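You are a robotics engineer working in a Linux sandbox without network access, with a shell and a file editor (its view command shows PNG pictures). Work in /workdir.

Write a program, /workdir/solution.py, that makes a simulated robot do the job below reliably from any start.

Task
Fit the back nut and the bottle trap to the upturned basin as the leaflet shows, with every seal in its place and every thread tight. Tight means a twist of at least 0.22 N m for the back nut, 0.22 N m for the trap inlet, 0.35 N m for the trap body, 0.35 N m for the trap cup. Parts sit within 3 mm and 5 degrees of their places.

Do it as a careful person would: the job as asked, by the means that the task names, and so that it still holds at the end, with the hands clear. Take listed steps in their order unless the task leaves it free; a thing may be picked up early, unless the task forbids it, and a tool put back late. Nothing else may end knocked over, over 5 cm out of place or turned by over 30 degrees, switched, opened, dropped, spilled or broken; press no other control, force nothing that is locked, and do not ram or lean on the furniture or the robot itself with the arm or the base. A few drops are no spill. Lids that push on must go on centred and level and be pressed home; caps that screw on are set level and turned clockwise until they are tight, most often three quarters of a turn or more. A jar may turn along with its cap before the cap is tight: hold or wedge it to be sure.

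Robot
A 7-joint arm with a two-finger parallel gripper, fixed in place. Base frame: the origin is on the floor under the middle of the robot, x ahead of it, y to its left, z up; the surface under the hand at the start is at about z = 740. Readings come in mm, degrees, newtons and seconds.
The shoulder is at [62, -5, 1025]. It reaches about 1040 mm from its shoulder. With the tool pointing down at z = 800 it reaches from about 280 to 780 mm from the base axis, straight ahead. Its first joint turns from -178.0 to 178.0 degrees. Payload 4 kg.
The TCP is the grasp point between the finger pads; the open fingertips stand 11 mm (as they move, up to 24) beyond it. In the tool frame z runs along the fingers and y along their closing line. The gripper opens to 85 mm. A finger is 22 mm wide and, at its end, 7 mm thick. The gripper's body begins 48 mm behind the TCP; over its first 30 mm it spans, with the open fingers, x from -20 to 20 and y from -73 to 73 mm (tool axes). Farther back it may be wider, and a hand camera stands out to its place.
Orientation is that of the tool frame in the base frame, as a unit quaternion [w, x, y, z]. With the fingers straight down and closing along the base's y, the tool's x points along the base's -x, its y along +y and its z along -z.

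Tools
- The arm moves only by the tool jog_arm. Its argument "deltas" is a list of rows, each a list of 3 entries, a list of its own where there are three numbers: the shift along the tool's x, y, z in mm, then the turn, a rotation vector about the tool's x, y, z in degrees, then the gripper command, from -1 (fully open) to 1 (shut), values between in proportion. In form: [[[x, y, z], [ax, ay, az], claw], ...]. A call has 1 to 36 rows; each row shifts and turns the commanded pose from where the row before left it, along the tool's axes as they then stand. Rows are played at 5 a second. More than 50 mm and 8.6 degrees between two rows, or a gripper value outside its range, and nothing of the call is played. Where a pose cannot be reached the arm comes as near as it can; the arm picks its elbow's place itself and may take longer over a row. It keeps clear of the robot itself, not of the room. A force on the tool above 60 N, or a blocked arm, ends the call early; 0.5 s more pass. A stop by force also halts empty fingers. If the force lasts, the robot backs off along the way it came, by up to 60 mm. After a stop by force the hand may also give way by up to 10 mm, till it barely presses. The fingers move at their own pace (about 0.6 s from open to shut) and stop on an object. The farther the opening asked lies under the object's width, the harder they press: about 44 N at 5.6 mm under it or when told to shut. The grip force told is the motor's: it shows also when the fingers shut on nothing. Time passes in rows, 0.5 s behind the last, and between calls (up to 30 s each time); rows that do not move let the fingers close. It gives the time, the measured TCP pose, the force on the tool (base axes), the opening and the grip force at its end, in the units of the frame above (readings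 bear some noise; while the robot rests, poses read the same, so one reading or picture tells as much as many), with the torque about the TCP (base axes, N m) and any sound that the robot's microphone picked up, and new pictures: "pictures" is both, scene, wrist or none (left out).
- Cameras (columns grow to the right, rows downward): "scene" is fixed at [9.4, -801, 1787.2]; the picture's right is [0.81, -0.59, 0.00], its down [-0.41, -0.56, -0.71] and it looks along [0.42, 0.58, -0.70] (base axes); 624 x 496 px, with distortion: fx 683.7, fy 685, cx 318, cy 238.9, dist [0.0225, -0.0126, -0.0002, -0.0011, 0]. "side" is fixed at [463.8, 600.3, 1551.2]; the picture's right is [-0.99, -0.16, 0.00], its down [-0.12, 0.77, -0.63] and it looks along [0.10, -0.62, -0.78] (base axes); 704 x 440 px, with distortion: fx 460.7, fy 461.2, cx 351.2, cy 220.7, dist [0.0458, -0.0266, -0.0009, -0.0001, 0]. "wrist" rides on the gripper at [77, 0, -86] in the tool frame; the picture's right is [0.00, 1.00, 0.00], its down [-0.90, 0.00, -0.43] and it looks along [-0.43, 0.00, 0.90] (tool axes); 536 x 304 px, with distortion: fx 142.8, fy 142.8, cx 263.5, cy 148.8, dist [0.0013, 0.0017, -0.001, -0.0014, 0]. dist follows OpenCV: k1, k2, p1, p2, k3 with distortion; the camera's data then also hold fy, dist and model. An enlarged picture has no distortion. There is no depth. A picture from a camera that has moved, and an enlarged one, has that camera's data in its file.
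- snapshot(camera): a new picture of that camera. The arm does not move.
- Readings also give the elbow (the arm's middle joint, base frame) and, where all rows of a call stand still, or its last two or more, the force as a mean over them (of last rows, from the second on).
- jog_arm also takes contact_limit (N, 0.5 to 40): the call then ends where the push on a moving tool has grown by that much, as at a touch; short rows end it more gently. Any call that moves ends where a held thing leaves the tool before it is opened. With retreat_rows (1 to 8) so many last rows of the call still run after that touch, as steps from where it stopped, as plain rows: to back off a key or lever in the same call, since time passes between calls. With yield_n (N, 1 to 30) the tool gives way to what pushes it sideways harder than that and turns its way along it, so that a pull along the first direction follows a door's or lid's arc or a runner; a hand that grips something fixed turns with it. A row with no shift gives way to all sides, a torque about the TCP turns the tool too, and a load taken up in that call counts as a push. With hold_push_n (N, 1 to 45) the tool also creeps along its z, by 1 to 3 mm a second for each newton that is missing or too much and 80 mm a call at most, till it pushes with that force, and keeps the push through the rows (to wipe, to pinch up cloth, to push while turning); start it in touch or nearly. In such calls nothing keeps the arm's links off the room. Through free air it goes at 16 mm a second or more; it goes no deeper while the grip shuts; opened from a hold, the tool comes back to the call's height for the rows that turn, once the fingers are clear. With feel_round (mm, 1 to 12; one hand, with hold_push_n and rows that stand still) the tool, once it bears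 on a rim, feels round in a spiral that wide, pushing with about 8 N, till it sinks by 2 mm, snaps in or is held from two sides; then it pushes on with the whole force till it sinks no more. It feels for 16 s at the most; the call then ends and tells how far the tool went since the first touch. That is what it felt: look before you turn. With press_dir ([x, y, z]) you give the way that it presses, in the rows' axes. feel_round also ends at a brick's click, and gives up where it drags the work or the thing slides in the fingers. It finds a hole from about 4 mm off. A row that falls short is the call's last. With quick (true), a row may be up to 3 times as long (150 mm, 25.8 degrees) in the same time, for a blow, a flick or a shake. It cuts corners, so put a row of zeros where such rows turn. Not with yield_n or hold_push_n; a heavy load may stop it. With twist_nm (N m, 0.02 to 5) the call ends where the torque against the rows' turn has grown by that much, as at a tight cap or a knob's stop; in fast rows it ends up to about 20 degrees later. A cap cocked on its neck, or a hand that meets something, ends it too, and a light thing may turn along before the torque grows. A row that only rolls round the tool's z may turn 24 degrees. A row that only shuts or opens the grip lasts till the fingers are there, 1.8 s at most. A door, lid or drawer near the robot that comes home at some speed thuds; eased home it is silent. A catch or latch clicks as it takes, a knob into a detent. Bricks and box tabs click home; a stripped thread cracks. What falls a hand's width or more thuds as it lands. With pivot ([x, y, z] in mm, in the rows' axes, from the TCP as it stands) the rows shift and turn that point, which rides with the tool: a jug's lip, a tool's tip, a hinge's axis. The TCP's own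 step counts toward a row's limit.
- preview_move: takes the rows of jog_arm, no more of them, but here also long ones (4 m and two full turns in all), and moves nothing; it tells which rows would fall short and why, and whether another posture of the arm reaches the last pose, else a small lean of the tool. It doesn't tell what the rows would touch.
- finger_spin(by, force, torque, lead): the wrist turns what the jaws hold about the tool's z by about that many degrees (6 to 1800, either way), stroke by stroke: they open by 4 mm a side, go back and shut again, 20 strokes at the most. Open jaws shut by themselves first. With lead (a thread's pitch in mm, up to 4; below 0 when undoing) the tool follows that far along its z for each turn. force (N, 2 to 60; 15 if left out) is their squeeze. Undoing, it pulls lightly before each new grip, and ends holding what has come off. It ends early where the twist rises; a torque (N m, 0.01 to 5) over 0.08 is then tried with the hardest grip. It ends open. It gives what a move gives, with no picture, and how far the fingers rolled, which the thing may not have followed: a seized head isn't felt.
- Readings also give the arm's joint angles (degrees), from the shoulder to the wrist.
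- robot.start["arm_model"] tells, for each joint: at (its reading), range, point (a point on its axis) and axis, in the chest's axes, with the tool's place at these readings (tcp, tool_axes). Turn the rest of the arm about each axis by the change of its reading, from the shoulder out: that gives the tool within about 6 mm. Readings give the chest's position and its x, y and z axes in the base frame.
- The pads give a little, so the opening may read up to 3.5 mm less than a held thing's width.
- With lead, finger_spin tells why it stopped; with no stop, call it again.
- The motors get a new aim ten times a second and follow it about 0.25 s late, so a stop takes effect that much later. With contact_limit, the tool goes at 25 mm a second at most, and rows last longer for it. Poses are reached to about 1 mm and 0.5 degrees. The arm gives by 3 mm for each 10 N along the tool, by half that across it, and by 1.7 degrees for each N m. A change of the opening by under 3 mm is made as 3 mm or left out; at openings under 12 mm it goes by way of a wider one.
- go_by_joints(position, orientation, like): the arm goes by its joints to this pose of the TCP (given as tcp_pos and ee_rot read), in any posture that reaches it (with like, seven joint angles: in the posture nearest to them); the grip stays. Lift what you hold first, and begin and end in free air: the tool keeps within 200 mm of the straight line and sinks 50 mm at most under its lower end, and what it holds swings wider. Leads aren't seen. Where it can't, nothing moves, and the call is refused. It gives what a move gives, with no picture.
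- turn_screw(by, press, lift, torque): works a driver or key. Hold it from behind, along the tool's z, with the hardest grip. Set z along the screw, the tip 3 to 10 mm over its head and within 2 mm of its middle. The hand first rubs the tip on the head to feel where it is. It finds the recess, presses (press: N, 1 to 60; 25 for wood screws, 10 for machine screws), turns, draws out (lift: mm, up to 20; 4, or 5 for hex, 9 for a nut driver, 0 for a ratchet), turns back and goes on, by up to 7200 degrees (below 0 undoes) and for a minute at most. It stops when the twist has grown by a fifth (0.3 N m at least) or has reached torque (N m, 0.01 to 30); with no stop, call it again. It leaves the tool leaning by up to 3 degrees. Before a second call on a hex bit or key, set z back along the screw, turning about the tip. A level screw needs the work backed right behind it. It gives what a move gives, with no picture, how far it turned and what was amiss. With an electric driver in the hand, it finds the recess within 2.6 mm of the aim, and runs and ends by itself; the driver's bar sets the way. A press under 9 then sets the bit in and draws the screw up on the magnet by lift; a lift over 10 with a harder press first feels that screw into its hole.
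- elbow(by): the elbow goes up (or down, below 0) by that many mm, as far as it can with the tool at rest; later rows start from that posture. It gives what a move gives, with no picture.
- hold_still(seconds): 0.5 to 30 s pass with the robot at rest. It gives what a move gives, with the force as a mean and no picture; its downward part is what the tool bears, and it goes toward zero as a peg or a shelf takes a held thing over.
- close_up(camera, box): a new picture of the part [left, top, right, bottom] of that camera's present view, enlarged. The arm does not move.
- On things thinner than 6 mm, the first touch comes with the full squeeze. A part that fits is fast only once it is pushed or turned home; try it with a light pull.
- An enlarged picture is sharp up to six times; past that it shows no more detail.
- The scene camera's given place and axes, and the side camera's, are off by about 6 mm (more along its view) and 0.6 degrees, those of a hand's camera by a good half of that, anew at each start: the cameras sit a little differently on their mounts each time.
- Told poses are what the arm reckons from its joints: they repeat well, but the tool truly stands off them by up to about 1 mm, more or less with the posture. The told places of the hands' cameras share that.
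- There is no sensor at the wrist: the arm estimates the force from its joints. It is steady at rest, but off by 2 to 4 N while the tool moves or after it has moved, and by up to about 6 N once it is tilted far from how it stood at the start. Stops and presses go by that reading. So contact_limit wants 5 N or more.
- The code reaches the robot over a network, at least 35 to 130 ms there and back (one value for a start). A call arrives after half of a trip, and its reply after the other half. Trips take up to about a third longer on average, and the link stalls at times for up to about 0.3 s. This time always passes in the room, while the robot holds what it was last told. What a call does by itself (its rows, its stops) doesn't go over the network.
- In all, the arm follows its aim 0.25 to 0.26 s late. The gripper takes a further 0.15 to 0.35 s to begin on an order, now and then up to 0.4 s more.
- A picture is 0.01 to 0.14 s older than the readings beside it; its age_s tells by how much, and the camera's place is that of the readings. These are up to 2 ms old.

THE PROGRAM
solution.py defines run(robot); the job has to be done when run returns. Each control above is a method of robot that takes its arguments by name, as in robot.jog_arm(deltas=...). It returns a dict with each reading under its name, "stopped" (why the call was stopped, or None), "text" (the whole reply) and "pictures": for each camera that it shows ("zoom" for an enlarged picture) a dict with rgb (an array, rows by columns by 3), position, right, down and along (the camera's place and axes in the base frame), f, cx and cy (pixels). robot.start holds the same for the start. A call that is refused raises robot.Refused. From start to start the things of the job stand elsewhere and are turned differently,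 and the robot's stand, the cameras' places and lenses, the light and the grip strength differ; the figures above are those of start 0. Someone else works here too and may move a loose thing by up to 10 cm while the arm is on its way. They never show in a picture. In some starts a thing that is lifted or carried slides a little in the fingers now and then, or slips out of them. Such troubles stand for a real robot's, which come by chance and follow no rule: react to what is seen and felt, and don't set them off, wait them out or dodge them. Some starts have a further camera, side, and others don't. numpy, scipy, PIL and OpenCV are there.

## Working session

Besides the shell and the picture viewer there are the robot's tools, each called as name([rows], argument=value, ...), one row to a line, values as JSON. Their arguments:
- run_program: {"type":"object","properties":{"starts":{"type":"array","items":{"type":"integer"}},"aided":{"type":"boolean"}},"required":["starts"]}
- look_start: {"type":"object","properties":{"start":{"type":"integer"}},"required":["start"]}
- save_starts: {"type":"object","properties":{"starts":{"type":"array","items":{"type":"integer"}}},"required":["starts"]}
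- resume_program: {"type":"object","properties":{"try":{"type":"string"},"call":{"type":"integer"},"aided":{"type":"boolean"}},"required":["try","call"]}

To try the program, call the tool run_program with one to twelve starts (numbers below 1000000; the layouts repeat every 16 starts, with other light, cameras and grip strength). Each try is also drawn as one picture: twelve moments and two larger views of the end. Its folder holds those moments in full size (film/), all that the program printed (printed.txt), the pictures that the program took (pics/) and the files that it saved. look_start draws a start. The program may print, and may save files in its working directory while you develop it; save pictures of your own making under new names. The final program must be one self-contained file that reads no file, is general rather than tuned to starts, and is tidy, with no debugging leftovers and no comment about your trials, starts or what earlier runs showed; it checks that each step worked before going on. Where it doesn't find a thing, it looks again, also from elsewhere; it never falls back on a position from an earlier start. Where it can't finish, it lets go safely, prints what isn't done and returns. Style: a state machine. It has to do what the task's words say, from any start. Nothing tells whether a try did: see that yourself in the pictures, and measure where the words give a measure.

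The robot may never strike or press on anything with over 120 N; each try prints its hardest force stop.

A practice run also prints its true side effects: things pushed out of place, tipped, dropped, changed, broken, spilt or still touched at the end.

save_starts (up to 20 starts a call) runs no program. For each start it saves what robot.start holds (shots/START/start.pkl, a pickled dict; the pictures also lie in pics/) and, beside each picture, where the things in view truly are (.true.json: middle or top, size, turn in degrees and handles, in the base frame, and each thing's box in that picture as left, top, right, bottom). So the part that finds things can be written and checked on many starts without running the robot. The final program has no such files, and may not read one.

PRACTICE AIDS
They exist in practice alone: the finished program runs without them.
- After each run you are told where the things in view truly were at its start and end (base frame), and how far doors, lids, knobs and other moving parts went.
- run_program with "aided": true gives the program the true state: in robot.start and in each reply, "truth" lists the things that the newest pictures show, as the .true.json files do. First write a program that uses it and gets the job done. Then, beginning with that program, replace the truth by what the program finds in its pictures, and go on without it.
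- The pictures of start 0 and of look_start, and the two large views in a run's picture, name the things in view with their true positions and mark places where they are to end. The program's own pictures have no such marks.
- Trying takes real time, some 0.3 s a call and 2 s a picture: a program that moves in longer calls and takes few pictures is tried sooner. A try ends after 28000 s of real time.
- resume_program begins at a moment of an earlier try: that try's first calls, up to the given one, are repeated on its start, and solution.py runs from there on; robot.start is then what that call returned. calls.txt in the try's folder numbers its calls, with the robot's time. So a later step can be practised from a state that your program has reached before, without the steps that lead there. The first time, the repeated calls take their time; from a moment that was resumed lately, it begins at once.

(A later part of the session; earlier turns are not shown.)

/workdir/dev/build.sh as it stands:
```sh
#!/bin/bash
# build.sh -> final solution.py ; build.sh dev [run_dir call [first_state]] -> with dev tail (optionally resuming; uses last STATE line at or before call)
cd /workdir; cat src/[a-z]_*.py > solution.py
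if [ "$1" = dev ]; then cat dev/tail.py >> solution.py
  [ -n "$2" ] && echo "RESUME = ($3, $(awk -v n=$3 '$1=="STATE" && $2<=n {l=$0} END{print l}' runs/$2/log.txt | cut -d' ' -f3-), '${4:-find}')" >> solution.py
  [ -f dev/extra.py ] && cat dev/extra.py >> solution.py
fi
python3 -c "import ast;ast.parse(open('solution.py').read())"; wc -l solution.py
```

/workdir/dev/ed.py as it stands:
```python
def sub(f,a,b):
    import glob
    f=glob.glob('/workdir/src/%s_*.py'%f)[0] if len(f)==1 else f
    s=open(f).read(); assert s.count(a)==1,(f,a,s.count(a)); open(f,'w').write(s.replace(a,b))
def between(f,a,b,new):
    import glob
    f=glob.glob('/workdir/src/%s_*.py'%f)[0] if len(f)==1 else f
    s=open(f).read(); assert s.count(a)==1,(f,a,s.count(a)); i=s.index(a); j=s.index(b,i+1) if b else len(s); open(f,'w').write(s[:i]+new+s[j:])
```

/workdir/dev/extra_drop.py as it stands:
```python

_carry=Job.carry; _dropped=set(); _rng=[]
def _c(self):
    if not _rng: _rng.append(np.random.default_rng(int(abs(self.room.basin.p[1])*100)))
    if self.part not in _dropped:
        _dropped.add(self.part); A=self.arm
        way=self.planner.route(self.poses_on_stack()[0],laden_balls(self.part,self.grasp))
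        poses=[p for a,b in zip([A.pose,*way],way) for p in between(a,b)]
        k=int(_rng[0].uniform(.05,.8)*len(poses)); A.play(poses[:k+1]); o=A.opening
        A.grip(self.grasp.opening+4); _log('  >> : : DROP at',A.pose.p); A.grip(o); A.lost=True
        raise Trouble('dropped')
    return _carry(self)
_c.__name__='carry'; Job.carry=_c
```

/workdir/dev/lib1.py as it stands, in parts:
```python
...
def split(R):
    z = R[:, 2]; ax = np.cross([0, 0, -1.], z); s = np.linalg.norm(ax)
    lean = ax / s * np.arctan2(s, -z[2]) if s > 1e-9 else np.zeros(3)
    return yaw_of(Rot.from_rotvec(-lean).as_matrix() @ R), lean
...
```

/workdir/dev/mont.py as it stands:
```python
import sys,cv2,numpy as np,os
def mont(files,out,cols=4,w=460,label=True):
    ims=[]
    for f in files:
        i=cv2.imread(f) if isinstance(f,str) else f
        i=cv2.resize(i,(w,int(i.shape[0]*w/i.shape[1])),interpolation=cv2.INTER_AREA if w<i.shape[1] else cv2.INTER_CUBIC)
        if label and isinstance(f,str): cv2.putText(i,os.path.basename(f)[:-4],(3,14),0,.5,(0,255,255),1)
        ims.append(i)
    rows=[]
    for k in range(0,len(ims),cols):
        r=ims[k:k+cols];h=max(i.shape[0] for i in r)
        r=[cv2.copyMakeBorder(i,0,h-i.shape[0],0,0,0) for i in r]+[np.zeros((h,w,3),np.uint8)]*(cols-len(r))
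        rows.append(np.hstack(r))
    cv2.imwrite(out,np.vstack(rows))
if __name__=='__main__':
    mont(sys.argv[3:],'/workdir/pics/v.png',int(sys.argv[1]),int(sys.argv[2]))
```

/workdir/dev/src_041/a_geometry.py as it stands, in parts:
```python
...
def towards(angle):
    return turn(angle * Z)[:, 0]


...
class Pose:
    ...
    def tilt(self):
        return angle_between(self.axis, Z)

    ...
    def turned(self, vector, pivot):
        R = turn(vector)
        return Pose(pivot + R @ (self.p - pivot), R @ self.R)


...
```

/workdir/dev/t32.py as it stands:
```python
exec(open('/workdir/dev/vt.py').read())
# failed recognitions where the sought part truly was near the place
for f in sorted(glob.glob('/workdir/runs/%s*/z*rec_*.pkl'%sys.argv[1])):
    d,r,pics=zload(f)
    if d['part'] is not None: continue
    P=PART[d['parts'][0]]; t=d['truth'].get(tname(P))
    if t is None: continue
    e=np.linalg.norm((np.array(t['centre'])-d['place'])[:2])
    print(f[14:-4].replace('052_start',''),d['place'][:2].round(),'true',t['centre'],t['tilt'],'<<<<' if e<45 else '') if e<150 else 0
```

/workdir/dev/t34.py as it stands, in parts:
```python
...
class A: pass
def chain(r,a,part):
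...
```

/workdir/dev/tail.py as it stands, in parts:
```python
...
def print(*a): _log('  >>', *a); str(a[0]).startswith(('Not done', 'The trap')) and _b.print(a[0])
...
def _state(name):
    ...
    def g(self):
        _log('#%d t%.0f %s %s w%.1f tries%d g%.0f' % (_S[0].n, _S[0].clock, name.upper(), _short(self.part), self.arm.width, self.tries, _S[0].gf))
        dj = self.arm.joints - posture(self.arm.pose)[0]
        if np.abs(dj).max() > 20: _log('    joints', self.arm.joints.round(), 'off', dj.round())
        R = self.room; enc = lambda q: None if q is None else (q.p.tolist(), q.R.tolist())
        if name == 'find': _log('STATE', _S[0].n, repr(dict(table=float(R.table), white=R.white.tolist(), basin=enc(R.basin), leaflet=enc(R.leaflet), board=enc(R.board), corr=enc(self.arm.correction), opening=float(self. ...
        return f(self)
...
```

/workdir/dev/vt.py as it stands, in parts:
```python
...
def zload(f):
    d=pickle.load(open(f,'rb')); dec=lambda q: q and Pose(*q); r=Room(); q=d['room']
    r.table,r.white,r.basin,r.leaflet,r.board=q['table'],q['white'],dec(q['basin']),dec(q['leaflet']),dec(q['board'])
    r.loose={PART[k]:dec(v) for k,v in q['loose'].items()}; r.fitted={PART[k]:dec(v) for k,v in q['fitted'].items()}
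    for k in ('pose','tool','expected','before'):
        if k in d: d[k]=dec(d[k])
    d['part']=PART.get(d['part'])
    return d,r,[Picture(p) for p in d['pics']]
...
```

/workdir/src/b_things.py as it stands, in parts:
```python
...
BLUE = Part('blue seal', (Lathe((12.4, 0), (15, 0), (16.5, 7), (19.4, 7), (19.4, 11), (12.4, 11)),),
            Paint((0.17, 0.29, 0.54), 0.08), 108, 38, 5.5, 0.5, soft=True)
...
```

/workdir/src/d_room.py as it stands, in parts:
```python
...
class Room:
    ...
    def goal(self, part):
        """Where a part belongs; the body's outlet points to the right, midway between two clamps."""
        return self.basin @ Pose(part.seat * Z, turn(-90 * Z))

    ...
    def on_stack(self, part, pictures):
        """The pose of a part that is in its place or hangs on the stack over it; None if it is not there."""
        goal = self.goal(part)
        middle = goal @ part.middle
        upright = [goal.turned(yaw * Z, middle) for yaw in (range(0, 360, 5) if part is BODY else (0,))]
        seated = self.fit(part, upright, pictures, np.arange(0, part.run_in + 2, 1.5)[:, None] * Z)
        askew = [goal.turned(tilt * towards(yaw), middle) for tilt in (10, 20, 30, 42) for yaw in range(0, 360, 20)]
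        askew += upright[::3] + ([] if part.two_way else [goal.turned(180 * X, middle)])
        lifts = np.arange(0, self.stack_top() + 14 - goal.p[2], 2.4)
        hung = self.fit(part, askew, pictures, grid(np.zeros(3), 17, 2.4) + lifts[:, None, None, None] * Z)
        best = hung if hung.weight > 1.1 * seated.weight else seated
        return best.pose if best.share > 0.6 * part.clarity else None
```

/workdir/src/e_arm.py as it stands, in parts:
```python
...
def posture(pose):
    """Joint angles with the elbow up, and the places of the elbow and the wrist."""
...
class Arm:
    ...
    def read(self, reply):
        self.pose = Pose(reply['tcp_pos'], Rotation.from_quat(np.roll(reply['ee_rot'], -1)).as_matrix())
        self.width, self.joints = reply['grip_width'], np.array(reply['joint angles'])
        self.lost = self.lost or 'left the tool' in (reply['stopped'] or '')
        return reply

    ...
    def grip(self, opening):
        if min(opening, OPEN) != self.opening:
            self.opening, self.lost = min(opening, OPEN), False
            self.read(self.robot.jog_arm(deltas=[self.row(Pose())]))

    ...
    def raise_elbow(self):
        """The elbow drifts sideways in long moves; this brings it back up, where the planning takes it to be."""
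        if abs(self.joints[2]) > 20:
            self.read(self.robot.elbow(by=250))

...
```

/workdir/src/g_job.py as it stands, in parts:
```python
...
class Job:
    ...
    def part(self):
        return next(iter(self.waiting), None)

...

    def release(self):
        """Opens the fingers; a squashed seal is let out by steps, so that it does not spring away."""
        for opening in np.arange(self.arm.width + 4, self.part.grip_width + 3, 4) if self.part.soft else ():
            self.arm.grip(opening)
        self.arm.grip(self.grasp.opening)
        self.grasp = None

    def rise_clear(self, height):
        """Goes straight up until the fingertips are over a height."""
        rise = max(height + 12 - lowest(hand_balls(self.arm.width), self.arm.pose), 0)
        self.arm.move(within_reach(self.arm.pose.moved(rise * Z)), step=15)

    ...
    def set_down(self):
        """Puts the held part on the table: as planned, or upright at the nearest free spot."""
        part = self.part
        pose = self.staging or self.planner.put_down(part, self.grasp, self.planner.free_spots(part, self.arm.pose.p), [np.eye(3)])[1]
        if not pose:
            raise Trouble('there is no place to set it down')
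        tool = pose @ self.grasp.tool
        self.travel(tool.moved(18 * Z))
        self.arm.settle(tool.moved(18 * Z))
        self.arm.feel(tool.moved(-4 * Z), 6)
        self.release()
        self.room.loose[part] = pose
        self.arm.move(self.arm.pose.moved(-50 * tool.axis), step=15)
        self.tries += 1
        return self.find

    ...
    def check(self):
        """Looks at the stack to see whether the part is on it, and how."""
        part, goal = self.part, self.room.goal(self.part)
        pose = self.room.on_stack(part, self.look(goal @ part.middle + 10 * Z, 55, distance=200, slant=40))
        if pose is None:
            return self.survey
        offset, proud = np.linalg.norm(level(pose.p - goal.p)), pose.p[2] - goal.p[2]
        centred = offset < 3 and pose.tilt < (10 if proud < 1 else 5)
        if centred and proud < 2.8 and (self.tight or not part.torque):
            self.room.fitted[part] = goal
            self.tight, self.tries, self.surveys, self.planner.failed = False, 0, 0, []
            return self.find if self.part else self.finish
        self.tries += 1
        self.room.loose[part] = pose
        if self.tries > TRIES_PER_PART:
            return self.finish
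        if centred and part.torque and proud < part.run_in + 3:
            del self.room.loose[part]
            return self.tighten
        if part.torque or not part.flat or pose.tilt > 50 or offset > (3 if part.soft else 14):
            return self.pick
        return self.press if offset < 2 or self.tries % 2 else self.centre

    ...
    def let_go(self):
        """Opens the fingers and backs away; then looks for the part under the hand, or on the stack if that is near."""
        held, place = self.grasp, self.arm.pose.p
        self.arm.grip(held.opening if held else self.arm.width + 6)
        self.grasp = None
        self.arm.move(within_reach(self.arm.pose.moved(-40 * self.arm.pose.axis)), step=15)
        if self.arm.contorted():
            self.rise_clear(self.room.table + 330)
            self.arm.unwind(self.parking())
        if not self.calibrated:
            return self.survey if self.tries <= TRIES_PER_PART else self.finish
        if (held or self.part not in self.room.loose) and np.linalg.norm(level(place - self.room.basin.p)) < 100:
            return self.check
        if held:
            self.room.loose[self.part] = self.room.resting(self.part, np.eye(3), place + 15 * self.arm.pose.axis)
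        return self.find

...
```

```bash
cd /workdir; cat > /tmp/p8.py <<'E'
exec(open('/workdir/dev/ed.py').read())
sub('d',"""        askew = [goal.turned(tilt * towards(yaw), middle) for tilt in (10, 20, 30, 42) for yaw in range(0, 360, 20)]
""","""        tilts = range(10, 180, 12) if part is BLUE else (10, 20, 30, 42)
        askew = [goal.turned(tilt * towards(yaw), middle) for tilt in tilts for yaw in range(0, 360, 20)]
""")
sub('g',"pose.tilt > 50 or offset > (3 if part.soft else 14):","pose.tilt > 50 or offset > 14 or self.tries % 8 == 0:")
sub('g',"return self.press if offset < 2 or self.tries % 2 else self.centre","return self.press if offset < 2 or self.tries % 3 else self.centre")
sub('g',"np.arange(self.arm.width + 4, self.part.grip_width + 3, 4)","np.arange(self.arm.width + 3.2, self.part.grip_width + 3, 3.2)")
sub('g',"""        self.arm.grip(held.opening if held else self.arm.width + 6)
        self.grasp = None
""","""        self.release()
""")
between('g',"    def release(self):","    def rise_clear",'''    def release(self):
        """Opens the fingers; a squashed seal is let out by steps, so that it does not spring away."""
        grasp, self.grasp = self.grasp, None
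        if grasp and self.part.soft:
            for opening in np.arange(self.arm.width + 3.2, self.part.grip_width + 3, 3.2):
                self.arm.grip(opening)
        self.arm.grip(grasp.opening if grasp else self.arm.width + 6)

''')
sub('e',"        self.width, self.joints = reply['grip_width'], np.array(reply['joint angles'])\n","        self.width, self.joints, self.elbow = reply['grip_width'], np.array(reply['joint angles']), reply['elbow']\n")
sub('e',"        if abs(self.joints[2]) > 20:\n","        if np.linalg.norm(self.elbow - posture(self.pose)[1]) > 120:\n")
sub('dev/tail.py',"if np.abs(dj).max() > 20:","if np.abs(dj).max() > 45:")
E
python3 /tmp/p8.py; cat > /tmp/t.py <<'E'
exec(open('/workdir/dev/t34.py').read().split("if __name__")[0])
for f in ('056_start11/z012','043_start14/z029','052_start39/z047','043_start6/z027','041_start2/z032'):
    d,r,P=zload(glob.glob('/workdir/runs/%s*.pkl'%f)[0]); a=A(); a.pose=d['tool']; t0=time.time()
    q=r.on_stack(BLUE,P); print(f,q and (q@BLUE.middle).round(1),q and q.tilt.round(),d['truth']['blue seal']['centre'],d['truth']['blue seal']['tilt'],'%.0fs'%(time.time()-t0)); r.loose[BLUE]=q; print('  ',chain(r,a,BLUE))
E
python3 /tmp/t.py
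```

```text
056_start11/z012 [ 620.3 -155.9  862.2] 62.0 [619.0, -155.0, 861.0] 62 14s
   fit 1s
043_start14/z029 [ 622.8 -104.6  860.5] 46.0 [623.0, -105.0, 860.0] 46 13s
   fit 0s
052_start39/z047 [ 616.4 -153.3  857.4] 23.0 [617.0, -154.0, 858.0] 23 14s
   fit 1s
043_start6/z027 [711.9 -44.1 860.6] 179.0 [713.0, -44.0, 860.0] 180 14s
   t65 fit 1s
041_start2/z032 [617.7 -49.  854.5] 0.0 [618.0, -50.0, 853.0] 0 14s
   fit 3s
```

```bash
cd /workdir; sed -i 's/    if self.part not in _dropped:/    if self.part not in _dropped and _rng[0].random() < .35: _dropped.add(self.part)\n    if self.part not in _dropped:/' dev/extra_drop.py; cp dev/extra_drop.py dev/extra.py; dev/build.sh dev
```

```text
1799 solution.py
```

run_program(starts=[34,36,42,44], aided=true)

```text
start 34: the program ran to its end; ended at 3687 s after 958 calls; force stops 0; side effects: none; picture: runs/057_start34/film.png
truly, at the start (base frame, mm): thick black washer middle [429.0, 154.0, 764.0], turned -97.0 degrees; white washer middle [531.0, 243.0, 762.0], turned -97.0 degrees; blue seal middle [702.0, 109.0, 745.0], turned -62.0 degrees; red seal middle [441.0, 254.0, 762.0], turned -97.0 degrees; dip tube middle [575.0, -218.0, 770.0], turned 67.0 degrees; green seal middle [608.0, 133.0, 762.0], turned -97.0 degrees; back nut middle [680.0, 203.0, 754.0], turned 10.0 degrees; trap inlet middle [711.0, -253.0, 763.0], turned 134.0 degrees; trap body middle [581.0, -336.0, 767.0], turned -171.0 degrees; trap cup middle [494.0, -214.0, 764.0], turned -104.0 degrees; seal board middle [525.0, 193.0, 751.0], turned -97.0 degrees
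truly, at the end (base frame, mm): thick black washer middle [618.0, -50.0, 814.0], turned -128.0 degrees; white washer middle [617.0, -50.0, 820.0], turned -113.0 degrees; blue seal middle [618.0, -49.0, 853.0], turned -66.0 degrees; red seal middle [619.0, -50.0, 865.0], turned 117.0 degrees; dip tube middle [524.0, -184.0, 773.0], turned 138.0 degrees; green seal middle [608.0, 133.0, 762.0], turned -97.0 degrees; back nut middle [618.0, -50.0, 829.0], turned 0.0 degrees; trap inlet middle [618.0, -50.0, 866.0], turned 139.0 degrees; trap body middle [554.0, -224.0, 788.0], turned 151.0 degrees; trap cup middle [490.0, -214.0, 764.0], turned -103.0 degrees; seal board middle [524.0, 193.0, 751.0], turned -97.0 degrees
Not done: trap body, dip tube, green seal, trap cup
calls 958 clock 3687 cpu 5291

start 36: the program ran to its end; ended at 1853 s after 538 calls; force stops 0; side effects: none; picture: runs/057_start36/film.png
truly, at the start (base frame, mm): thick black washer middle [492.0, 147.0, 764.0], turned -100.0 degrees; white washer middle [597.0, 230.0, 762.0], turned -100.0 degrees; blue seal middle [678.0, 33.0, 745.0], turned 85.0 degrees; red seal middle [509.0, 246.0, 762.0], turned -100.0 degrees; dip tube middle [419.0, -333.0, 770.0], turned -128.0 degrees; green seal middle [669.0, 117.0, 762.0], turned -100.0 degrees; back nut middle [724.0, 262.0, 755.0], turned 134.0 degrees; trap inlet middle [449.0, -252.0, 763.0], turned -152.0 degrees; trap body middle [517.0, -445.0, 767.0], turned -163.0 degrees; trap cup middle [613.0, -337.0, 764.0], turned 76.0 degrees; seal board middle [589.0, 181.0, 751.0], turned -100.0 degrees
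truly, at the end (base frame, mm): thick black washer middle [618.0, -149.0, 814.0], turned -130.0 degrees; white washer middle [618.0, -150.0, 820.0], turned -99.0 degrees; blue seal middle [617.0, -149.0, 853.0], turned 149.0 degrees; red seal middle [509.0, 246.0, 762.0], turned -100.0 degrees; dip tube middle [419.0, -333.0, 770.0], turned -128.0 degrees; green seal middle [668.0, 117.0, 762.0], turned -99.0 degrees; back nut middle [618.0, -150.0, 829.0], turned 92.0 degrees; trap inlet middle [322.0, 98.0, 763.0], turned 60.0 degrees; trap body middle [517.0, -445.0, 767.0], turned -163.0 degrees; trap cup middle [613.0, -337.0, 764.0], turned 76.0 degrees; seal board middle [589.0, 181.0, 751.0], turned -100.0 degrees
Not done: trap inlet, red seal, trap body, dip tube, green seal, trap cup
calls 538 clock 1853 cpu 2510

start 42: the program ran to its end; ended at 2171 s after 709 calls; force stops 0; side effects: none; picture: runs/057_start42/film.png
truly, at the start (base frame, mm): thick black washer middle [449.0, 172.0, 764.0], turned -100.0 degrees; white washer middle [555.0, 255.0, 762.0], turned -100.0 degrees; blue seal middle [450.0, 12.0, 745.0], turned -148.0 degrees; red seal middle [466.0, 270.0, 762.0], turned -100.0 degrees; dip tube middle [668.0, -401.0, 770.0], turned 3.0 degrees; green seal middle [627.0, 142.0, 762.0], turned -100.0 degrees; back nut middle [708.0, 219.0, 754.0], turned 31.0 degrees; trap inlet middle [486.0, -385.0, 763.0], turned 157.0 degrees; trap body middle [671.0, -492.0, 767.0], turned -94.0 degrees; trap cup middle [601.0, -321.0, 764.0], turned 169.0 degrees
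truly, at the end (base frame, mm): thick black washer middle [618.0, -100.0, 814.0], turned -159.0 degrees; white washer middle [617.0, -100.0, 820.0], turned -129.0 degrees; blue seal middle [618.0, -100.0, 853.0], turned 152.0 degrees; red seal middle [466.0, 270.0, 762.0], turned -100.0 degrees; dip tube middle [668.0, -401.0, 770.0], turned 3.0 degrees; green seal middle [625.0, 141.0, 762.0], turned -98.0 degrees; back nut middle [618.0, -100.0, 829.0], turned 24.0 degrees; trap inlet middle [287.0, -509.0, 763.0], turned 146.0 degrees; trap body middle [671.0, -492.0, 767.0], turned -94.0 degrees; trap cup middle [603.0, -346.0, 764.0], turned 166.0 degrees
Not done: trap inlet, red seal, trap body, dip tube, green seal, trap cup
calls 709 clock 2171 cpu 3279

start 44: the program ran to its end; ended at 2431 s after 797 calls; force stops 0; side effects: bt inlet on the floor; picture: runs/057_start44/film.png
truly, at the start (base frame, mm): thick black washer middle [492.0, 199.0, 764.0], turned -108.0 degrees; white washer middle [608.0, 267.0, 762.0], turned -108.0 degrees; blue seal middle [404.0, -19.0, 745.0], turned -128.0 degrees; red seal middle [523.0, 295.0, 762.0], turned -108.0 degrees; dip tube middle [653.0, -561.0, 770.0], turned -115.0 degrees; green seal middle [664.0, 145.0, 762.0], turned -108.0 degrees; back nut middle [627.0, 82.0, 747.0], turned 71.0 degrees; trap inlet middle [460.0, -247.0, 763.0], turned 158.0 degrees; trap body middle [710.0, -377.0, 767.0], turned -148.0 degrees; trap cup middle [608.0, -390.0, 764.0], turned 168.0 degrees; seal board middle [593.0, 220.0, 751.0], turned -108.0 degrees
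truly, at the end (base frame, mm): thick black washer middle [618.0, -100.0, 814.0], turned 145.0 degrees; white washer middle [618.0, -100.0, 820.0], turned -106.0 degrees; blue seal middle [618.0, -99.0, 853.0], turned 29.0 degrees; red seal middle [523.0, 295.0, 762.0], turned -107.0 degrees; dip tube middle [653.0, -561.0, 770.0], turned -115.0 degrees; green seal middle [664.0, 166.0, 761.0], turned -102.0 degrees; back nut middle [618.0, -100.0, 829.0], turned -112.0 degrees; trap inlet middle [-157.0, -593.0, 23.0], turned -165.0 degrees; trap body middle [710.0, -377.0, 767.0], turned -148.0 degrees; trap cup middle [608.0, -390.0, 764.0], turned 168.0 degrees; seal board middle [594.0, 221.0, 751.0], turned -107.0 degrees
Not done: trap inlet, red seal, trap body, dip tube, green seal, trap cup
calls 797 clock 2431 cpu 3384
```

```bash
cd /workdir; cat > dev/dg <<'E'
#!/bin/bash
python3 /workdir/dev/an.py "$@" | sed 's/RECOVER LET_GO/RL/g; s/{DROP at \[\([^]]*\)\]} {dropped}/DROP/g; s/SURVEY SEARCH/SS/g; s/{heard: thud[^}]*} //g; s/BEGIN SURVEY CALIBRATE SEARCH //; s/the fingers do not hold it/nohold/g; s/stopped in row [0-9]*: the held thing left[^}]*/LEFT/g; s/{the fingers met something on the way in}/{met}/g' | grep -v "#[0-9]* f p c pl k $\|#[0-9]* f p c pl T [0-9 ]*! k $\|#[0-9]* f u f p c pl k $\|^$\|The trap is fitted" | cut -c1-520
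E
chmod +x dev/dg; dev/dg 057; grep -c "joints" runs/057*/log.txt
```

```text
== 057_start34
 black#0 f p DROP RL f p c pl k 
 nut#173 f p (z023 con err[-54.8, 33.8, 7.4] t13/0) {it is no longer where it was seen} RL f (z024 none) SS f p c pl T 960 210! k 
 inlet#287 f p DROP RL f (z037 none) SS f p c pl T 920 143! k 
 red#369 f u f p DROP RL f (z047 none) SS f p c pl k 
 body#464 f p sd f p sd f p DROP RL f (z060 none) SS (z062 none) (z064 none) (z065 none) (z066 none) k (z067 None) SS (z069 none) (z070 none) (z071 none) (z072 none) (z073 none) k (z074 None) SS (z076 none) (z077 none) (z078 none) (z079 none) (z080 none) k (z081 None) SS (z083 none) (z084 none) (z085 none) (z086 none) (z087 none) k (z088 None) SS (z090 none) (z091 none) (z092 none) (z093 none) (z094 none) k (z095 None) SS (z097 none) (z098 none) (z099 none) (z100 none) (z101 none) k (z102 None) SS (z104 none) (z105
== 057_start36
 white#128 f p DROP RL f p c pl k 
 nut#183 f p DROP RL f p c pl T 940 142! k 
 blue#245 f p DROP RL k (z030 None) SS f p c pl k 
 inlet#331 f p DROP RL f (z039 none) SS f p NUDGE {there is no way to take it} RL f p NUDGE {there is no way to take it} RL f p NUDGE {there is no way to take it} RL f p NUDGE {there is no way to take it} RL f p NUDGE {there is no way to take it} RL f p NUDGE {there is no way to take it} RL f p NUDGE {there is no way to take it} RL f p NUDGE {there is no way to take it} RL f p NUDGE {there is no way to take it} RL f p NUDGE {there is no way to take it} RL f p NUDGE {there is no way to take it} RL f p NUDGE {there i
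== 057_start42
 black#0 f p DROP RL f (z014 none) SS f p c pl k (z020 on_ err[-0.4, 0.1, -41.4] t1/178) 
 white#170 f p c (z023 in_ err[63.8, -356.0, 109.4] t0/0) pl k 
 nut#202 f p DROP RL f p c pl T 950 119! k 
 blue#264 f p DROP RL f (z033 none) SS f p sd f p c pl k 
 inlet#382 f p DROP RL k (z044 None) SS f p NUDGE f p NUDGE f p NUDGE f NUDGE f p NUDGE f p NUDGE f (z053 none) SS f p NUDGE f NUDGE f p NUDGE f (z059 none) SS f p NUDGE f p NUDGE f NUDGE f p NUDGE f p NUDGE f p NUDGE f NUDGE f p NUDGE f p NUDGE f p NUDGE f NUDGE f FINISH {trap inlet, red seal, trap body, dip tube, green seal, trap}
== 057_start44
 black#0 (z010 rec err[0.1, 2.5, 0.4] t90/90) f p c (z014 in_ err[0.0, 2.4, 0.3] t0/0) (z014 slid[-0.9, -0.9, -10.9]) pl {it cannot be put on as it is held} RECOVER sd f p c (z017 in_ err[-0.5, 2.9, -0.6] t3/0) pl k (z018 on_ err[-1.0, 2.3, 0.2] t0/0) 
 white#153 f p DROP RL f p c pl k 
 nut#206 f p DROP RL f (z027 none) SS f p sd f (z032 rec err[-1.3, -2.4, 5.8] t11/0) p (z033 con err[63.7, 32.6, 5.8] t11/0) {it is no longer where it was seen} RL f (z034 none) SS f p c {LEFT} RL f (z039 none) SS f p c pl T 950 143! k 
 blue#387 f p DROP RL k (z048 None) SS f p c pl k 
 inlet#474 f p DROP RL k (z057 None) SS (z059 rec err[0.9, 2.5, 0.3] t112/112) f p NUDGE f (z061 rec err[0.3, 2.5, -0.2] t113/112) p NUDGE f p NUDGE f NUDGE f p NUDGE f p NUDGE f p NUDGE f NUDGE f (z068 rec err[0.3, 2.3, -0.0] t111/112) p NUDGE f p NUDGE f p NUDGE f (z071 none) SS f NUDGE f p NUDGE f (z076 rec err[-0.0, 2.7, -0.3] t111/112) p NUDGE f (z077 rec err[0.8, 2.3, -0.5] t112/112) p NUDGE f NUDGE f p NUDGE f p NUDGE f (z081 none) SS (z083 none) (z084 none) (z085 none) (z086 none) (z087 none) FINISH {trap i
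runs/057_start34/log.txt:2
runs/057_start36/log.txt:42
runs/057_start42/log.txt:0
runs/057_start44/log.txt:2
```

```bash
cd /workdir; for s in 36 42 44; do echo == $s; grep "recognise inlet" runs/057_start$s/log.txt | cut -c5-90 | sed -n '3,7p'; done; grep joints runs/057_start36/log.txt | head -3; grep -B8 -A3 "cannot be put on" runs/057_start44/log.txt | grep -v STATE| cut -c1-170; grep " cal " runs/057_start44/log.txt; python3 dev/t32.py 057_start34 | head -8; python3 dev/mont.py 1 1200 runs/057_start34/z062*.jpg runs/057_start34/z063*.jpg
```

```text
== 36
z041 recognise inlet [340.5  87.6 772.1] 0.19 err[-0.5  0.1  0. ] tilt113/112
z042 recognise inlet [340.2  87.3 771.6] 0.20 err[-0.8 -0.3 -0.5] tilt113/112
z043 recognise inlet [339.7  87.3 771.2] 0.19 err[-1.2  0.3 -0.2] tilt111/112
z044 recognise inlet [340.3  87.3 771.9] 0.20 err[-0.6 -0.2 -0.3] tilt113/112
z045 recognise inlet [340.3  87.3 772.1] 0.21 err[-0.7 -0.4 -0.2] tilt113/112
== 42
z046 recognise inlet [ 511.1 -343.2  771.7] 0.17 err[0.9 0.3 0.4] tilt111/112
z047 recognise inlet [ 511.3 -343.7  773. ] 0.19 err[ 0.8 -0.5  0.8] tilt113/112
z048 recognise inlet [ 516.1 -314.1  772.2] 0.21 err[ 0.6 -0.6  0.3] tilt112/112
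z049 recognise inlet [ 482.4 -343.1  771.7] 0.17 err[ 0.8 -0.3  0.4] tilt111/112
z050 recognise inlet [ 469.5 -378.3  772.5] 0.17 err[ 1.5 -1.6  0.3] tilt113/112
== 44
z059 recognise inlet [ 394.1 -505.   772.1] 0.19 err[0.9 2.5 0.3] tilt112/112
z060 recognise inlet [ 393.8 -505.   772.2] 0.24 err[0.2 2.2 0. ] tilt113/112
z061 recognise inlet [ 353.8 -471.3  772. ] 0.19 err[ 0.3  2.5 -0.2] tilt113/112
z062 recognise inlet [ 311.  -462.4  771.2] 0.25 err[ 0.5  1.3 -0.2] tilt111/112
z063 recognise inlet [ 385.8 -439.8  772.5] 0.21 err[0.3 1.7 0.4] tilt113/112
    joints [  0.  18. -46. 128.  38.  32. 105.] off [-38.   6. -46.  -1.  26.   6. -26.]
    joints [  0.  18. -46. 128.  38.  32. 105.] off [-38.   6. -46.  -1.  26.   6. -26.]
    joints [  0.  18. -46. 128.  38.  32. 105.] off [-38.   6. -46.  -1.  26.   6. -26.]
    z012 recognise black [491.4 200.6 759.9] 0.58 err[-0.6  1.6 -0.1] tilt0/0
#99 t228 PICK black w85.1 tries0 g0
    grasp pitch 0 open 71 lean 0 
    z013 confirm True [-0.7 -0.2 -0. ] 0.57 err[-1.3  1.4 -0.1] tilt0/0
    feel left [ 0.2 -0.8 -0.5]
#109 t243 CARRY black w55.4 tries0 g22
    z014 in_hand [ -0.9  -0.9 -10.9] [-0. -0. -0.] 0.48 err[0.  2.4 0.3] tilt0/0 exp err[  1.2   2.1 -10.6] tilt0/0
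#114 t249 PLACE black w54.8 tries0 g0
  >> black washer: place: it cannot be put on as it is held
#114 t249 RECOVER black w54.8 tries1 g0
#114 t249 SET_DOWN black w54.8 tries1 g0
    feel left [ 0.2 -0.3 -9.5]
    cal 7 [617.3 -98.1 854.7] [-2.4  1.  -2.7] [-0.2 -0.4  0.5] 0.16
    cal 7 [617.3 -98.1 854.6] [-2.4  0.9 -2.6] [-0.2 -0.4  0.5] 0.16
057_start34/z024_rec_nut [681. 204.] true [736.0, 170.0, 747.0] 0 
057_start34/z047_rec_red [537.  92.] true [531.0, 151.0, 754.0] 180 
057_start34/z060_rec_body [ 595. -224.] true [554.0, -224.0, 788.0] 29 <<<<
057_start34/z062_rec_body [ 550. -244.] true [554.0, -224.0, 788.0] 29 <<<<
057_start34/z069_rec_body [ 566. -232.] true [554.0, -224.0, 788.0] 29 <<<<
057_start34/z076_rec_body [ 566. -232.] true [554.0, -224.0, 788.0] 29 <<<<
057_start34/z083_rec_body [ 566. -240.] true [554.0, -224.0, 788.0] 29 <<<<
057_start34/z090_rec_body [ 566. -232.] true [554.0, -224.0, 788.0] 29 <<<<
```

View /workdir/pics/v.png

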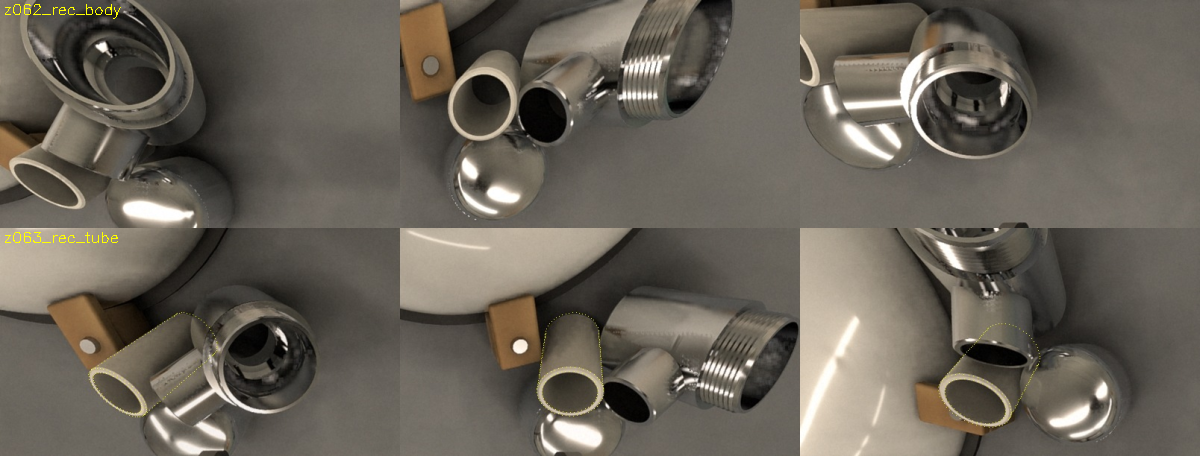

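```bash
cd /workdir && ls dev src && wc -l src/*.py && cat dev/build.sh && cat dev/extra.py | head -60
```

```text
dev:
an.py
build.sh
cal.pkl
d0
d1
d10
d11
d12
d13
d14
d15
d2
d3
d4
d5
d6
d7
d8
d9
dg
e1.py
e10.py
e11.py
e12.py
e13.py
e14.py
e15.py
e16.py
e17.py
e2.py
e20.py
e3.py
e4.py
e5.py
e6.py
e7.py
e8.py
e9.py
ed.py
extra.py
extra_black.py
extra_blue.py
extra_blue2.py
extra_blue3.py
extra_drop.py
extra_scoop.py
lg
lib0.py
lib1.py
mont.py
par.sh
pk.py
rect.py
rectify.py
src_041
t1.py
t10.py
t11.py
t12.py
t13.py
t14.py
t15.py
t16.py
t17.py
t18.py
t2.py
t20.py
t21.py
t22.py
t23.py
t24.py
t25.py
t26.py
t27.py
t28.py
t29.py
t3.py
t30.py
t31.py
t32.py
t33.py
t34.py
tail.py
turns.py
vt.py

src:
a_geometry.py
b_things.py
c_vision.py
d_room.py
e_arm.py
f_planner.py
g_job.py
  192 src/a_geometry.py
  117 src/b_things.py
  178 src/c_vision.py
  268 src/d_room.py
  191 src/e_arm.py
  303 src/f_planner.py
  448 src/g_job.py
 1697 total
#!/bin/bash
# build.sh -> final solution.py ; build.sh dev [run_dir call [first_state]] -> with dev tail (optionally resuming; uses last STATE line at or before call)
cd /workdir; cat src/[a-z]_*.py > solution.py
if [ "$1" = dev ]; then cat dev/tail.py >> solution.py
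  [ -n "$2" ] && echo "RESUME = ($3, $(awk -v n=$3 '$1=="STATE" && $2<=n {l=$0} END{print l}' runs/$2/log.txt | cut -d' ' -f3-), '${4:-find}')" >> solution.py
  [ -f dev/extra.py ] && cat dev/extra.py >> solution.py
fi
python3 -c "import ast;ast.parse(open('solution.py').read())"; wc -l solution.py

_carry=Job.carry; _dropped=set(); _rng=[]
def _c(self):
    if not _rng: _rng.append(np.random.default_rng(int(abs(self.room.basin.p[1])*100)))
    if self.part not in _dropped and _rng[0].random() < .35: _dropped.add(self.part)
    if self.part not in _dropped:
        _dropped.add(self.part); A=self.arm
        way=self.planner.route(self.poses_on_stack()[0],laden_balls(self.part,self.grasp))
        poses=[p for a,b in zip([A.pose,*way],way) for p in between(a,b)]
        k=int(_rng[0].uniform(.05,.8)*len(poses)); A.play(poses[:k+1]); o=A.opening
        A.grip(self.grasp.opening+4); _log('  >> : : DROP at',A.pose.p); A.grip(o); A.lost=True
        raise Trouble('dropped')
    return _carry(self)
_c.__name__='carry'; Job.carry=_c
```

```bash
cd /workdir && cat src/a_*.py src/b_*.py
```

```text
"""Fits the back nut and the bottle trap to the upturned basin.

The hand camera finds each part by fitting a solid model to the edges in its pictures. A state
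machine then takes the parts in the leaflet's order: find, grasp, place, tighten, check.
Lengths are in mm and angles in degrees.
"""
import itertools
from dataclasses import dataclass, replace
from functools import cached_property

import cv2
import numpy as np
from scipy.optimize import least_squares
from scipy.spatial.transform import Rotation

# ---------------------------------------------------------------- geometry

X, Y, Z = np.eye(3)


def unit(v):
    return v / (np.linalg.norm(v, axis=-1, keepdims=True) + 1e-9)


def level(v):
    return v * (1, 1, 0)


def wrap(angle):
    return (angle + 180) % 360 - 180


def turn(vector):
    return Rotation.from_rotvec(vector, degrees=True).as_matrix()


def heading(v):
    return np.degrees(np.arctan2(v[1], v[0]))


def towards(angle):
    return turn(angle * Z)[:, 0]


def angle_between(a, b):
    return np.degrees(np.arccos(np.clip(unit(a) @ unit(b), -1, 1)))


def swing(a, b):
    """Rotation vector of the shortest turn from direction a to direction b."""
    return unit(np.cross(a, b)) * angle_between(a, b)


def spaced(start, end, step):
    return np.linspace(start, end, max(2, int(np.linalg.norm(np.subtract(end, start)) / step) + 2))


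def grid(centre, half, step):
    """Points on a level square; the rows run along x and the columns along y."""
    ticks = np.arange(-(half // step), half // step + 1) * step
    return centre + ticks[:, None, None] * X + ticks[None, :, None] * Y


class Pose:
    """A rigid transform with position p and rotation matrix R."""

    def __init__(self, p=(0, 0, 0), R=np.eye(3)):
        self.p, self.R = np.array(p, float), np.array(R, float)

    def __matmul__(self, other):
        if isinstance(other, Pose):
            return Pose(self @ other.p, self.R @ other.R)
        return np.asarray(other) @ self.R.T + self.p

    @cached_property
    def inv(self):
        return Pose(-self.p @ self.R, self.R.T)

    @property
    def axis(self):
        return self.R[:, 2]

    @property
    def tilt(self):
        return angle_between(self.axis, Z)

    def moved(self, shift):
        return Pose(self.p + shift, self.R)

    def turned(self, vector, pivot):
        R = turn(vector)
        return Pose(pivot + R @ (self.p - pivot), R @ self.R)


def spokes(radius, step):
    a = spaced(0, 2 * np.pi, min(step / radius, 0.5))[1:]
    return np.c_[np.cos(a), np.sin(a), 0 * a]


class Solid:
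    @cached_property
    def ball(self):
        """Centre and radius of a ball that holds the solid."""
        points = self.skin(10)
        centre = (points.min(0) + points.max(0)) / 2
        return centre, np.linalg.norm(points - centre, axis=1).max() + 1


class Lathe(Solid):
    """A solid turned about the z axis of its pose from a closed profile of (radius, height) corners."""

    def __init__(self, *profile, pose=Pose()):
        self.pose = pose
        self.corners = np.array([complex(*corner) for corner in profile])
        self.sides = np.roll(self.corners, -1) - self.corners

    def gap(self, points):
        q = self.pose.inv @ points
        w = (np.hypot(q[..., 0], q[..., 1]) + 1j * q[..., 2])[..., None] - self.corners
        along = w / self.sides
        distance = np.abs(w - np.clip(along.real, 0, 1) * self.sides).min(-1)
        crossed = ((w.imag > 0) != (w.imag > self.sides.imag)) & (along.imag * self.sides.imag > 0)
        return np.where(crossed.sum(-1) % 2, -distance, distance)

    def edges(self, eye, step):
        """Points and tangents of the sharp rims, and of the outline as seen from eye."""
        eye = self.pose.inv @ eye
        points, tangents = [], []
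        for corner, side, before in zip(self.corners, self.sides, np.roll(self.sides, 1)):
            if corner.real:
                outward = spokes(corner.real, step)
                sight = outward @ eye + 1j * eye[2] - corner
                kept = (abs(np.angle(side / before, deg=True)) > 50) | ((sight / side).imag * (sight / before).imag < 0)
                points.append(corner.real * outward[kept] + corner.imag * Z)
                tangents.append(np.cross(Z, outward[kept]))
            if side.imag > max(2, abs(side.real) / 2):
                grazing = (corner.real + (eye[2] - corner.imag) * side.real / side.imag) / (np.linalg.norm(level(eye)) + 1e-6)
                for half in np.degrees(np.arccos([grazing])) * (-1, 1) if abs(grazing) < 0.7 else ():
                    start, line = (w.real * towards(heading(eye) + half) + w.imag * Z for w in (corner, side))
                    points.append(spaced(start, start + line, step))
                    tangents.append(np.broadcast_to(unit(line), points[-1].shape))
        return self.pose @ np.vstack(points), np.vstack(tangents) @ self.pose.R.T

    def skin(self, step):
        section = np.concatenate([spaced(a, a + side, step)[:-1] for a, side in zip(self.corners, self.sides)])
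        return self.pose @ np.vstack([w.real * spokes(w.real, step) + w.imag * Z for w in section if w.real > 1])


def tube(outer, inner, bottom, top, pose=Pose()):
    return Lathe((inner, bottom), (outer, bottom), (outer, top), (inner, top), pose=pose)


@dataclass
class Block(Solid):
    """A box between two corners in the frame of its pose."""
    low: tuple
    high: tuple
    pose: Pose = Pose()

    def gap(self, points):
        q = self.pose.inv @ points
        excess = np.maximum(q - self.high, self.low - q)
        return np.linalg.norm(np.maximum(excess, 0), axis=-1) + np.minimum(excess.max(-1), 0)

    def edges(self, eye, step):
        corners = np.array(list(itertools.product(*zip(self.low, self.high))), float)
        lines = [spaced(a, b, step) for a, b in itertools.combinations(corners, 2) if np.count_nonzero(a - b) == 1]
        tangents = [np.broadcast_to(unit(line[-1] - line[0]), line.shape) for line in lines]
        return self.pose @ np.vstack(lines), np.vstack(tangents) @ self.pose.R.T

    def skin(self, step):
        q = np.array(list(itertools.product(*(spaced(a, b, step) for a, b in zip(self.low, self.high)))))
        return self.pose @ q[(np.isclose(q, self.low) | np.isclose(q, self.high)).any(1)]


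def gap(solids, pose, points):
    """Signed distance from points to solids that stand at pose."""
    local = pose.inv @ points
    return np.minimum.reduce([solid.gap(local) for solid in solids])


def skin(solids, step):
    return np.vstack([solid.skin(step) for solid in solids])


def outline(solids, pose, eye, step, screens=()):
    """Points and tangents of the edges seen from eye; screens are other (solids, pose) in the way."""
    points, tangents = map(np.vstack, zip(*(solid.edges(pose.inv @ eye, step) for solid in solids)))
    points, tangents = pose @ points, tangents @ pose.R.T
    rays = points[:, None] + unit(eye - points)[:, None] * np.r_[1:5, 5:75:2.5][:, None]
    seen = np.all([gap(*body, rays).min(1) > -0.2 for body in [(solids, pose), *screens]], axis=0)
    return points[seen], tangents[seen]


# ---------------------------------------------------------------- the things of the job

@dataclass(frozen=True)
class Paint:
    """A colour relative to the basin's white: shares of red, green and blue, and a range of brightness."""
    shares: tuple = (0.335, 0.335, 0.33)
    spread: float = 0.045
    darkest: float = 0.15
    brightest: float = 9.0

    def likeness(self, rgb):
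        distance = np.linalg.norm(rgb / (rgb.sum(-1, keepdims=True) + 1e-3) - self.shares, axis=-1)
        bright = rgb.max(-1)
        return np.exp(-0.5 * (distance / self.spread) ** 2) * (bright > self.darkest) * (bright < self.brightest)


CHROME = Paint(darkest=0.05)
BRASS = Paint((0.49, 0.375, 0.135), 0.055)
WOOD = Paint((0.42, 0.34, 0.24), 0.04)


@dataclass(frozen=True, eq=False)
class Part:
    """A part in its own frame: the origin is the middle of its foot as it is fitted, and z points up."""
    name: str
    solids: tuple
    paint: Paint
    seat: float                 # height of its foot over the table once it is fitted
    grip_width: float           # its width where the fingers take it from above
    grip_level: float           # height of the fingertips over its foot in that grasp
    clarity: float              # the share of its outline that shows as edges in a close picture
    two_way: bool = False       # either face may be up
    torque: float = 0           # N m with which it is screwed tight; 0 for a loose fit
    run_in: float = 0           # how far its thread draws it down
    soft: bool = False          # it is carried squashed
    limp: bool = False          # off its peg it keeps its shape only if it is pinched by its wall
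    thin: bool = False          # even on its peg it cannot be taken from outside

    @cached_property
    def corners(self):
        return self.solids[0].corners

    @cached_property
    def height(self):
        return self.corners.imag.max()

    @cached_property
    def radius(self):
        return self.corners.real.max()

    @cached_property
    def bore(self):
        return self.corners.real.min()

    @cached_property
    def middle(self):
        return self.height / 2 * Z

    @cached_property
    def skin(self):
        return skin(self.solids, 5)

    @cached_property
    def flat(self):
        return self.height < self.radius

    @cached_property
    def pinch_level(self):
        """How far its foot stands out beyond the fingertips when its wall is pinched."""
        return self.height - 4.5 if self.height > 6 else 0

    @cached_property
    def wall(self):
        """Points inside its wall, which show its colour from any side."""
        radius = (self.radius + self.bore) / 2
        return radius * spokes(radius, 3) + self.middle


OUTLET_LEVEL, OUTLET_REACH = 35.0, 50.0
BODY_TURNS = 915.0              # degrees from where the body is set on to where it ends, with its seal pressed

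BLACK = Part('black washer', (tube(28, 21, 0, 8),), Paint(darkest=0.1, brightest=0.36), 70, 55, 0.5, 0.48,
             two_way=True, limp=True)
WHITE = Part('white washer', (tube(28, 21, 0, 4),), Paint(darkest=0.72), 78, 55, 0, 0.6, two_way=True)
NUT = Part('back nut', (Lathe((20.6, 0), (28.2, 0), (28.2, 2.5), (26.6, 3), (26.6, 15), (20.6, 15)),),
           BRASS, 82, 54, 4, 0.28, torque=0.5, run_in=7)
BLUE = Part('blue seal', (Lathe((12.4, 0), (15, 0), (16.5, 7), (19.4, 7), (19.4, 11), (12.4, 11)),),
            Paint((0.17, 0.29, 0.54), 0.08), 108, 38, 5.5, 0.5, soft=True)
INLET = Part('trap inlet', (Lathe((21, 0), (26.8, 0), (26.8, 19), (16, 20), (16, 47), (12.8, 47), (12.8, 14), (21, 14)),),
             CHROME, 103, 54, 5, 0.31, torque=0.5, run_in=7)
RED = Part('red seal', (tube(22, 16.6, 0, 5),), Paint((0.58, 0.23, 0.19), 0.07), 123, 43, 0, 0.5,
           two_way=True, limp=True, thin=True)
BODY = Part('trap body', (Lathe((16.5, 0), (27.5, 1), (27.5, 55), (24, 55), (24, 70), (21.2, 70), (21.2, 29)),
                          tube(14.5, 12, 24, OUTLET_REACH, Pose(OUTLET_LEVEL * Z, turn(90 * Y)))),
            CHROME, 128, 47.5, 56.5, 0.2, torque=0.5, run_in=5)
DIP = Part('dip tube', (tube(16, 13.4, 0, 60),), Paint(darkest=0.55), 157, 31.5, 42, 0.6, two_way=True)
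GREEN = Part('green seal', (tube(29, 25, 0, 4),), Paint((0.24, 0.46, 0.3), 0.055), 183, 57, 0, 0.5,
             two_way=True, limp=True, thin=True)
CUP = Part('trap cup', (Lathe((25, 0), (29.1, 0), (29.1, 37), (24.5, 45.5), (0, 48), (0, 44), (25, 40)),),
           CHROME, 187, 58, 20, 0.2, torque=0.5, run_in=5)
LEAFLET_ORDER = (BLACK, WHITE, NUT, BLUE, INLET, RED, BODY, DIP, GREEN, CUP)

STUB_TOP = 114.7
STUB_BORE = (tube(16.2, 0, 0, 0.01),)
STUB = tube(20.5, 16.2, 70, STUB_TOP)
CLAMPS = tuple(Block((115, -11.5, 0), (154.5, 11.5, 37), Pose(R=turn(angle * Z))) for angle in (45, 135, 225, 315))
BASIN_MARKS = (tube(128, 0, 0, 4), STUB)
BASIN = (Lathe((0, 0), (128, 0), (128, 5), (122, 6), (114, 33), (92, 57), (52, 70), (0, 70)), STUB, *CLAMPS)
SHEET = Block((0, -210, -297), (1, 210, 0), Pose((38, 0, 265), turn(26.8 * Y)))
LEAFLET = (Block(SHEET.low, (12, 210, 0), SHEET.pose), Block((-96, -210, 0), (96, 210, 3)))
BOARD_TOP, PEDESTAL_TOP = 12.0, 20.0
PEDESTALS = {BLACK: (-90, -50, 0), WHITE: (0, 50, 0), RED: (-90, 50, 0), GREEN: (90, -50, 0)}
BOARD = (Block((-130, -90, 0), (130, 90, 12)),
         *(Lathe((0, 12), (ring.radius - 2.4, 12), (ring.radius - 2.4, 20), (ring.bore - 2.6, 20), (ring.bore - 2.6, 23),
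                 (0, 23), pose=Pose(place)) for ring, place in PEDESTALS.items()))
```

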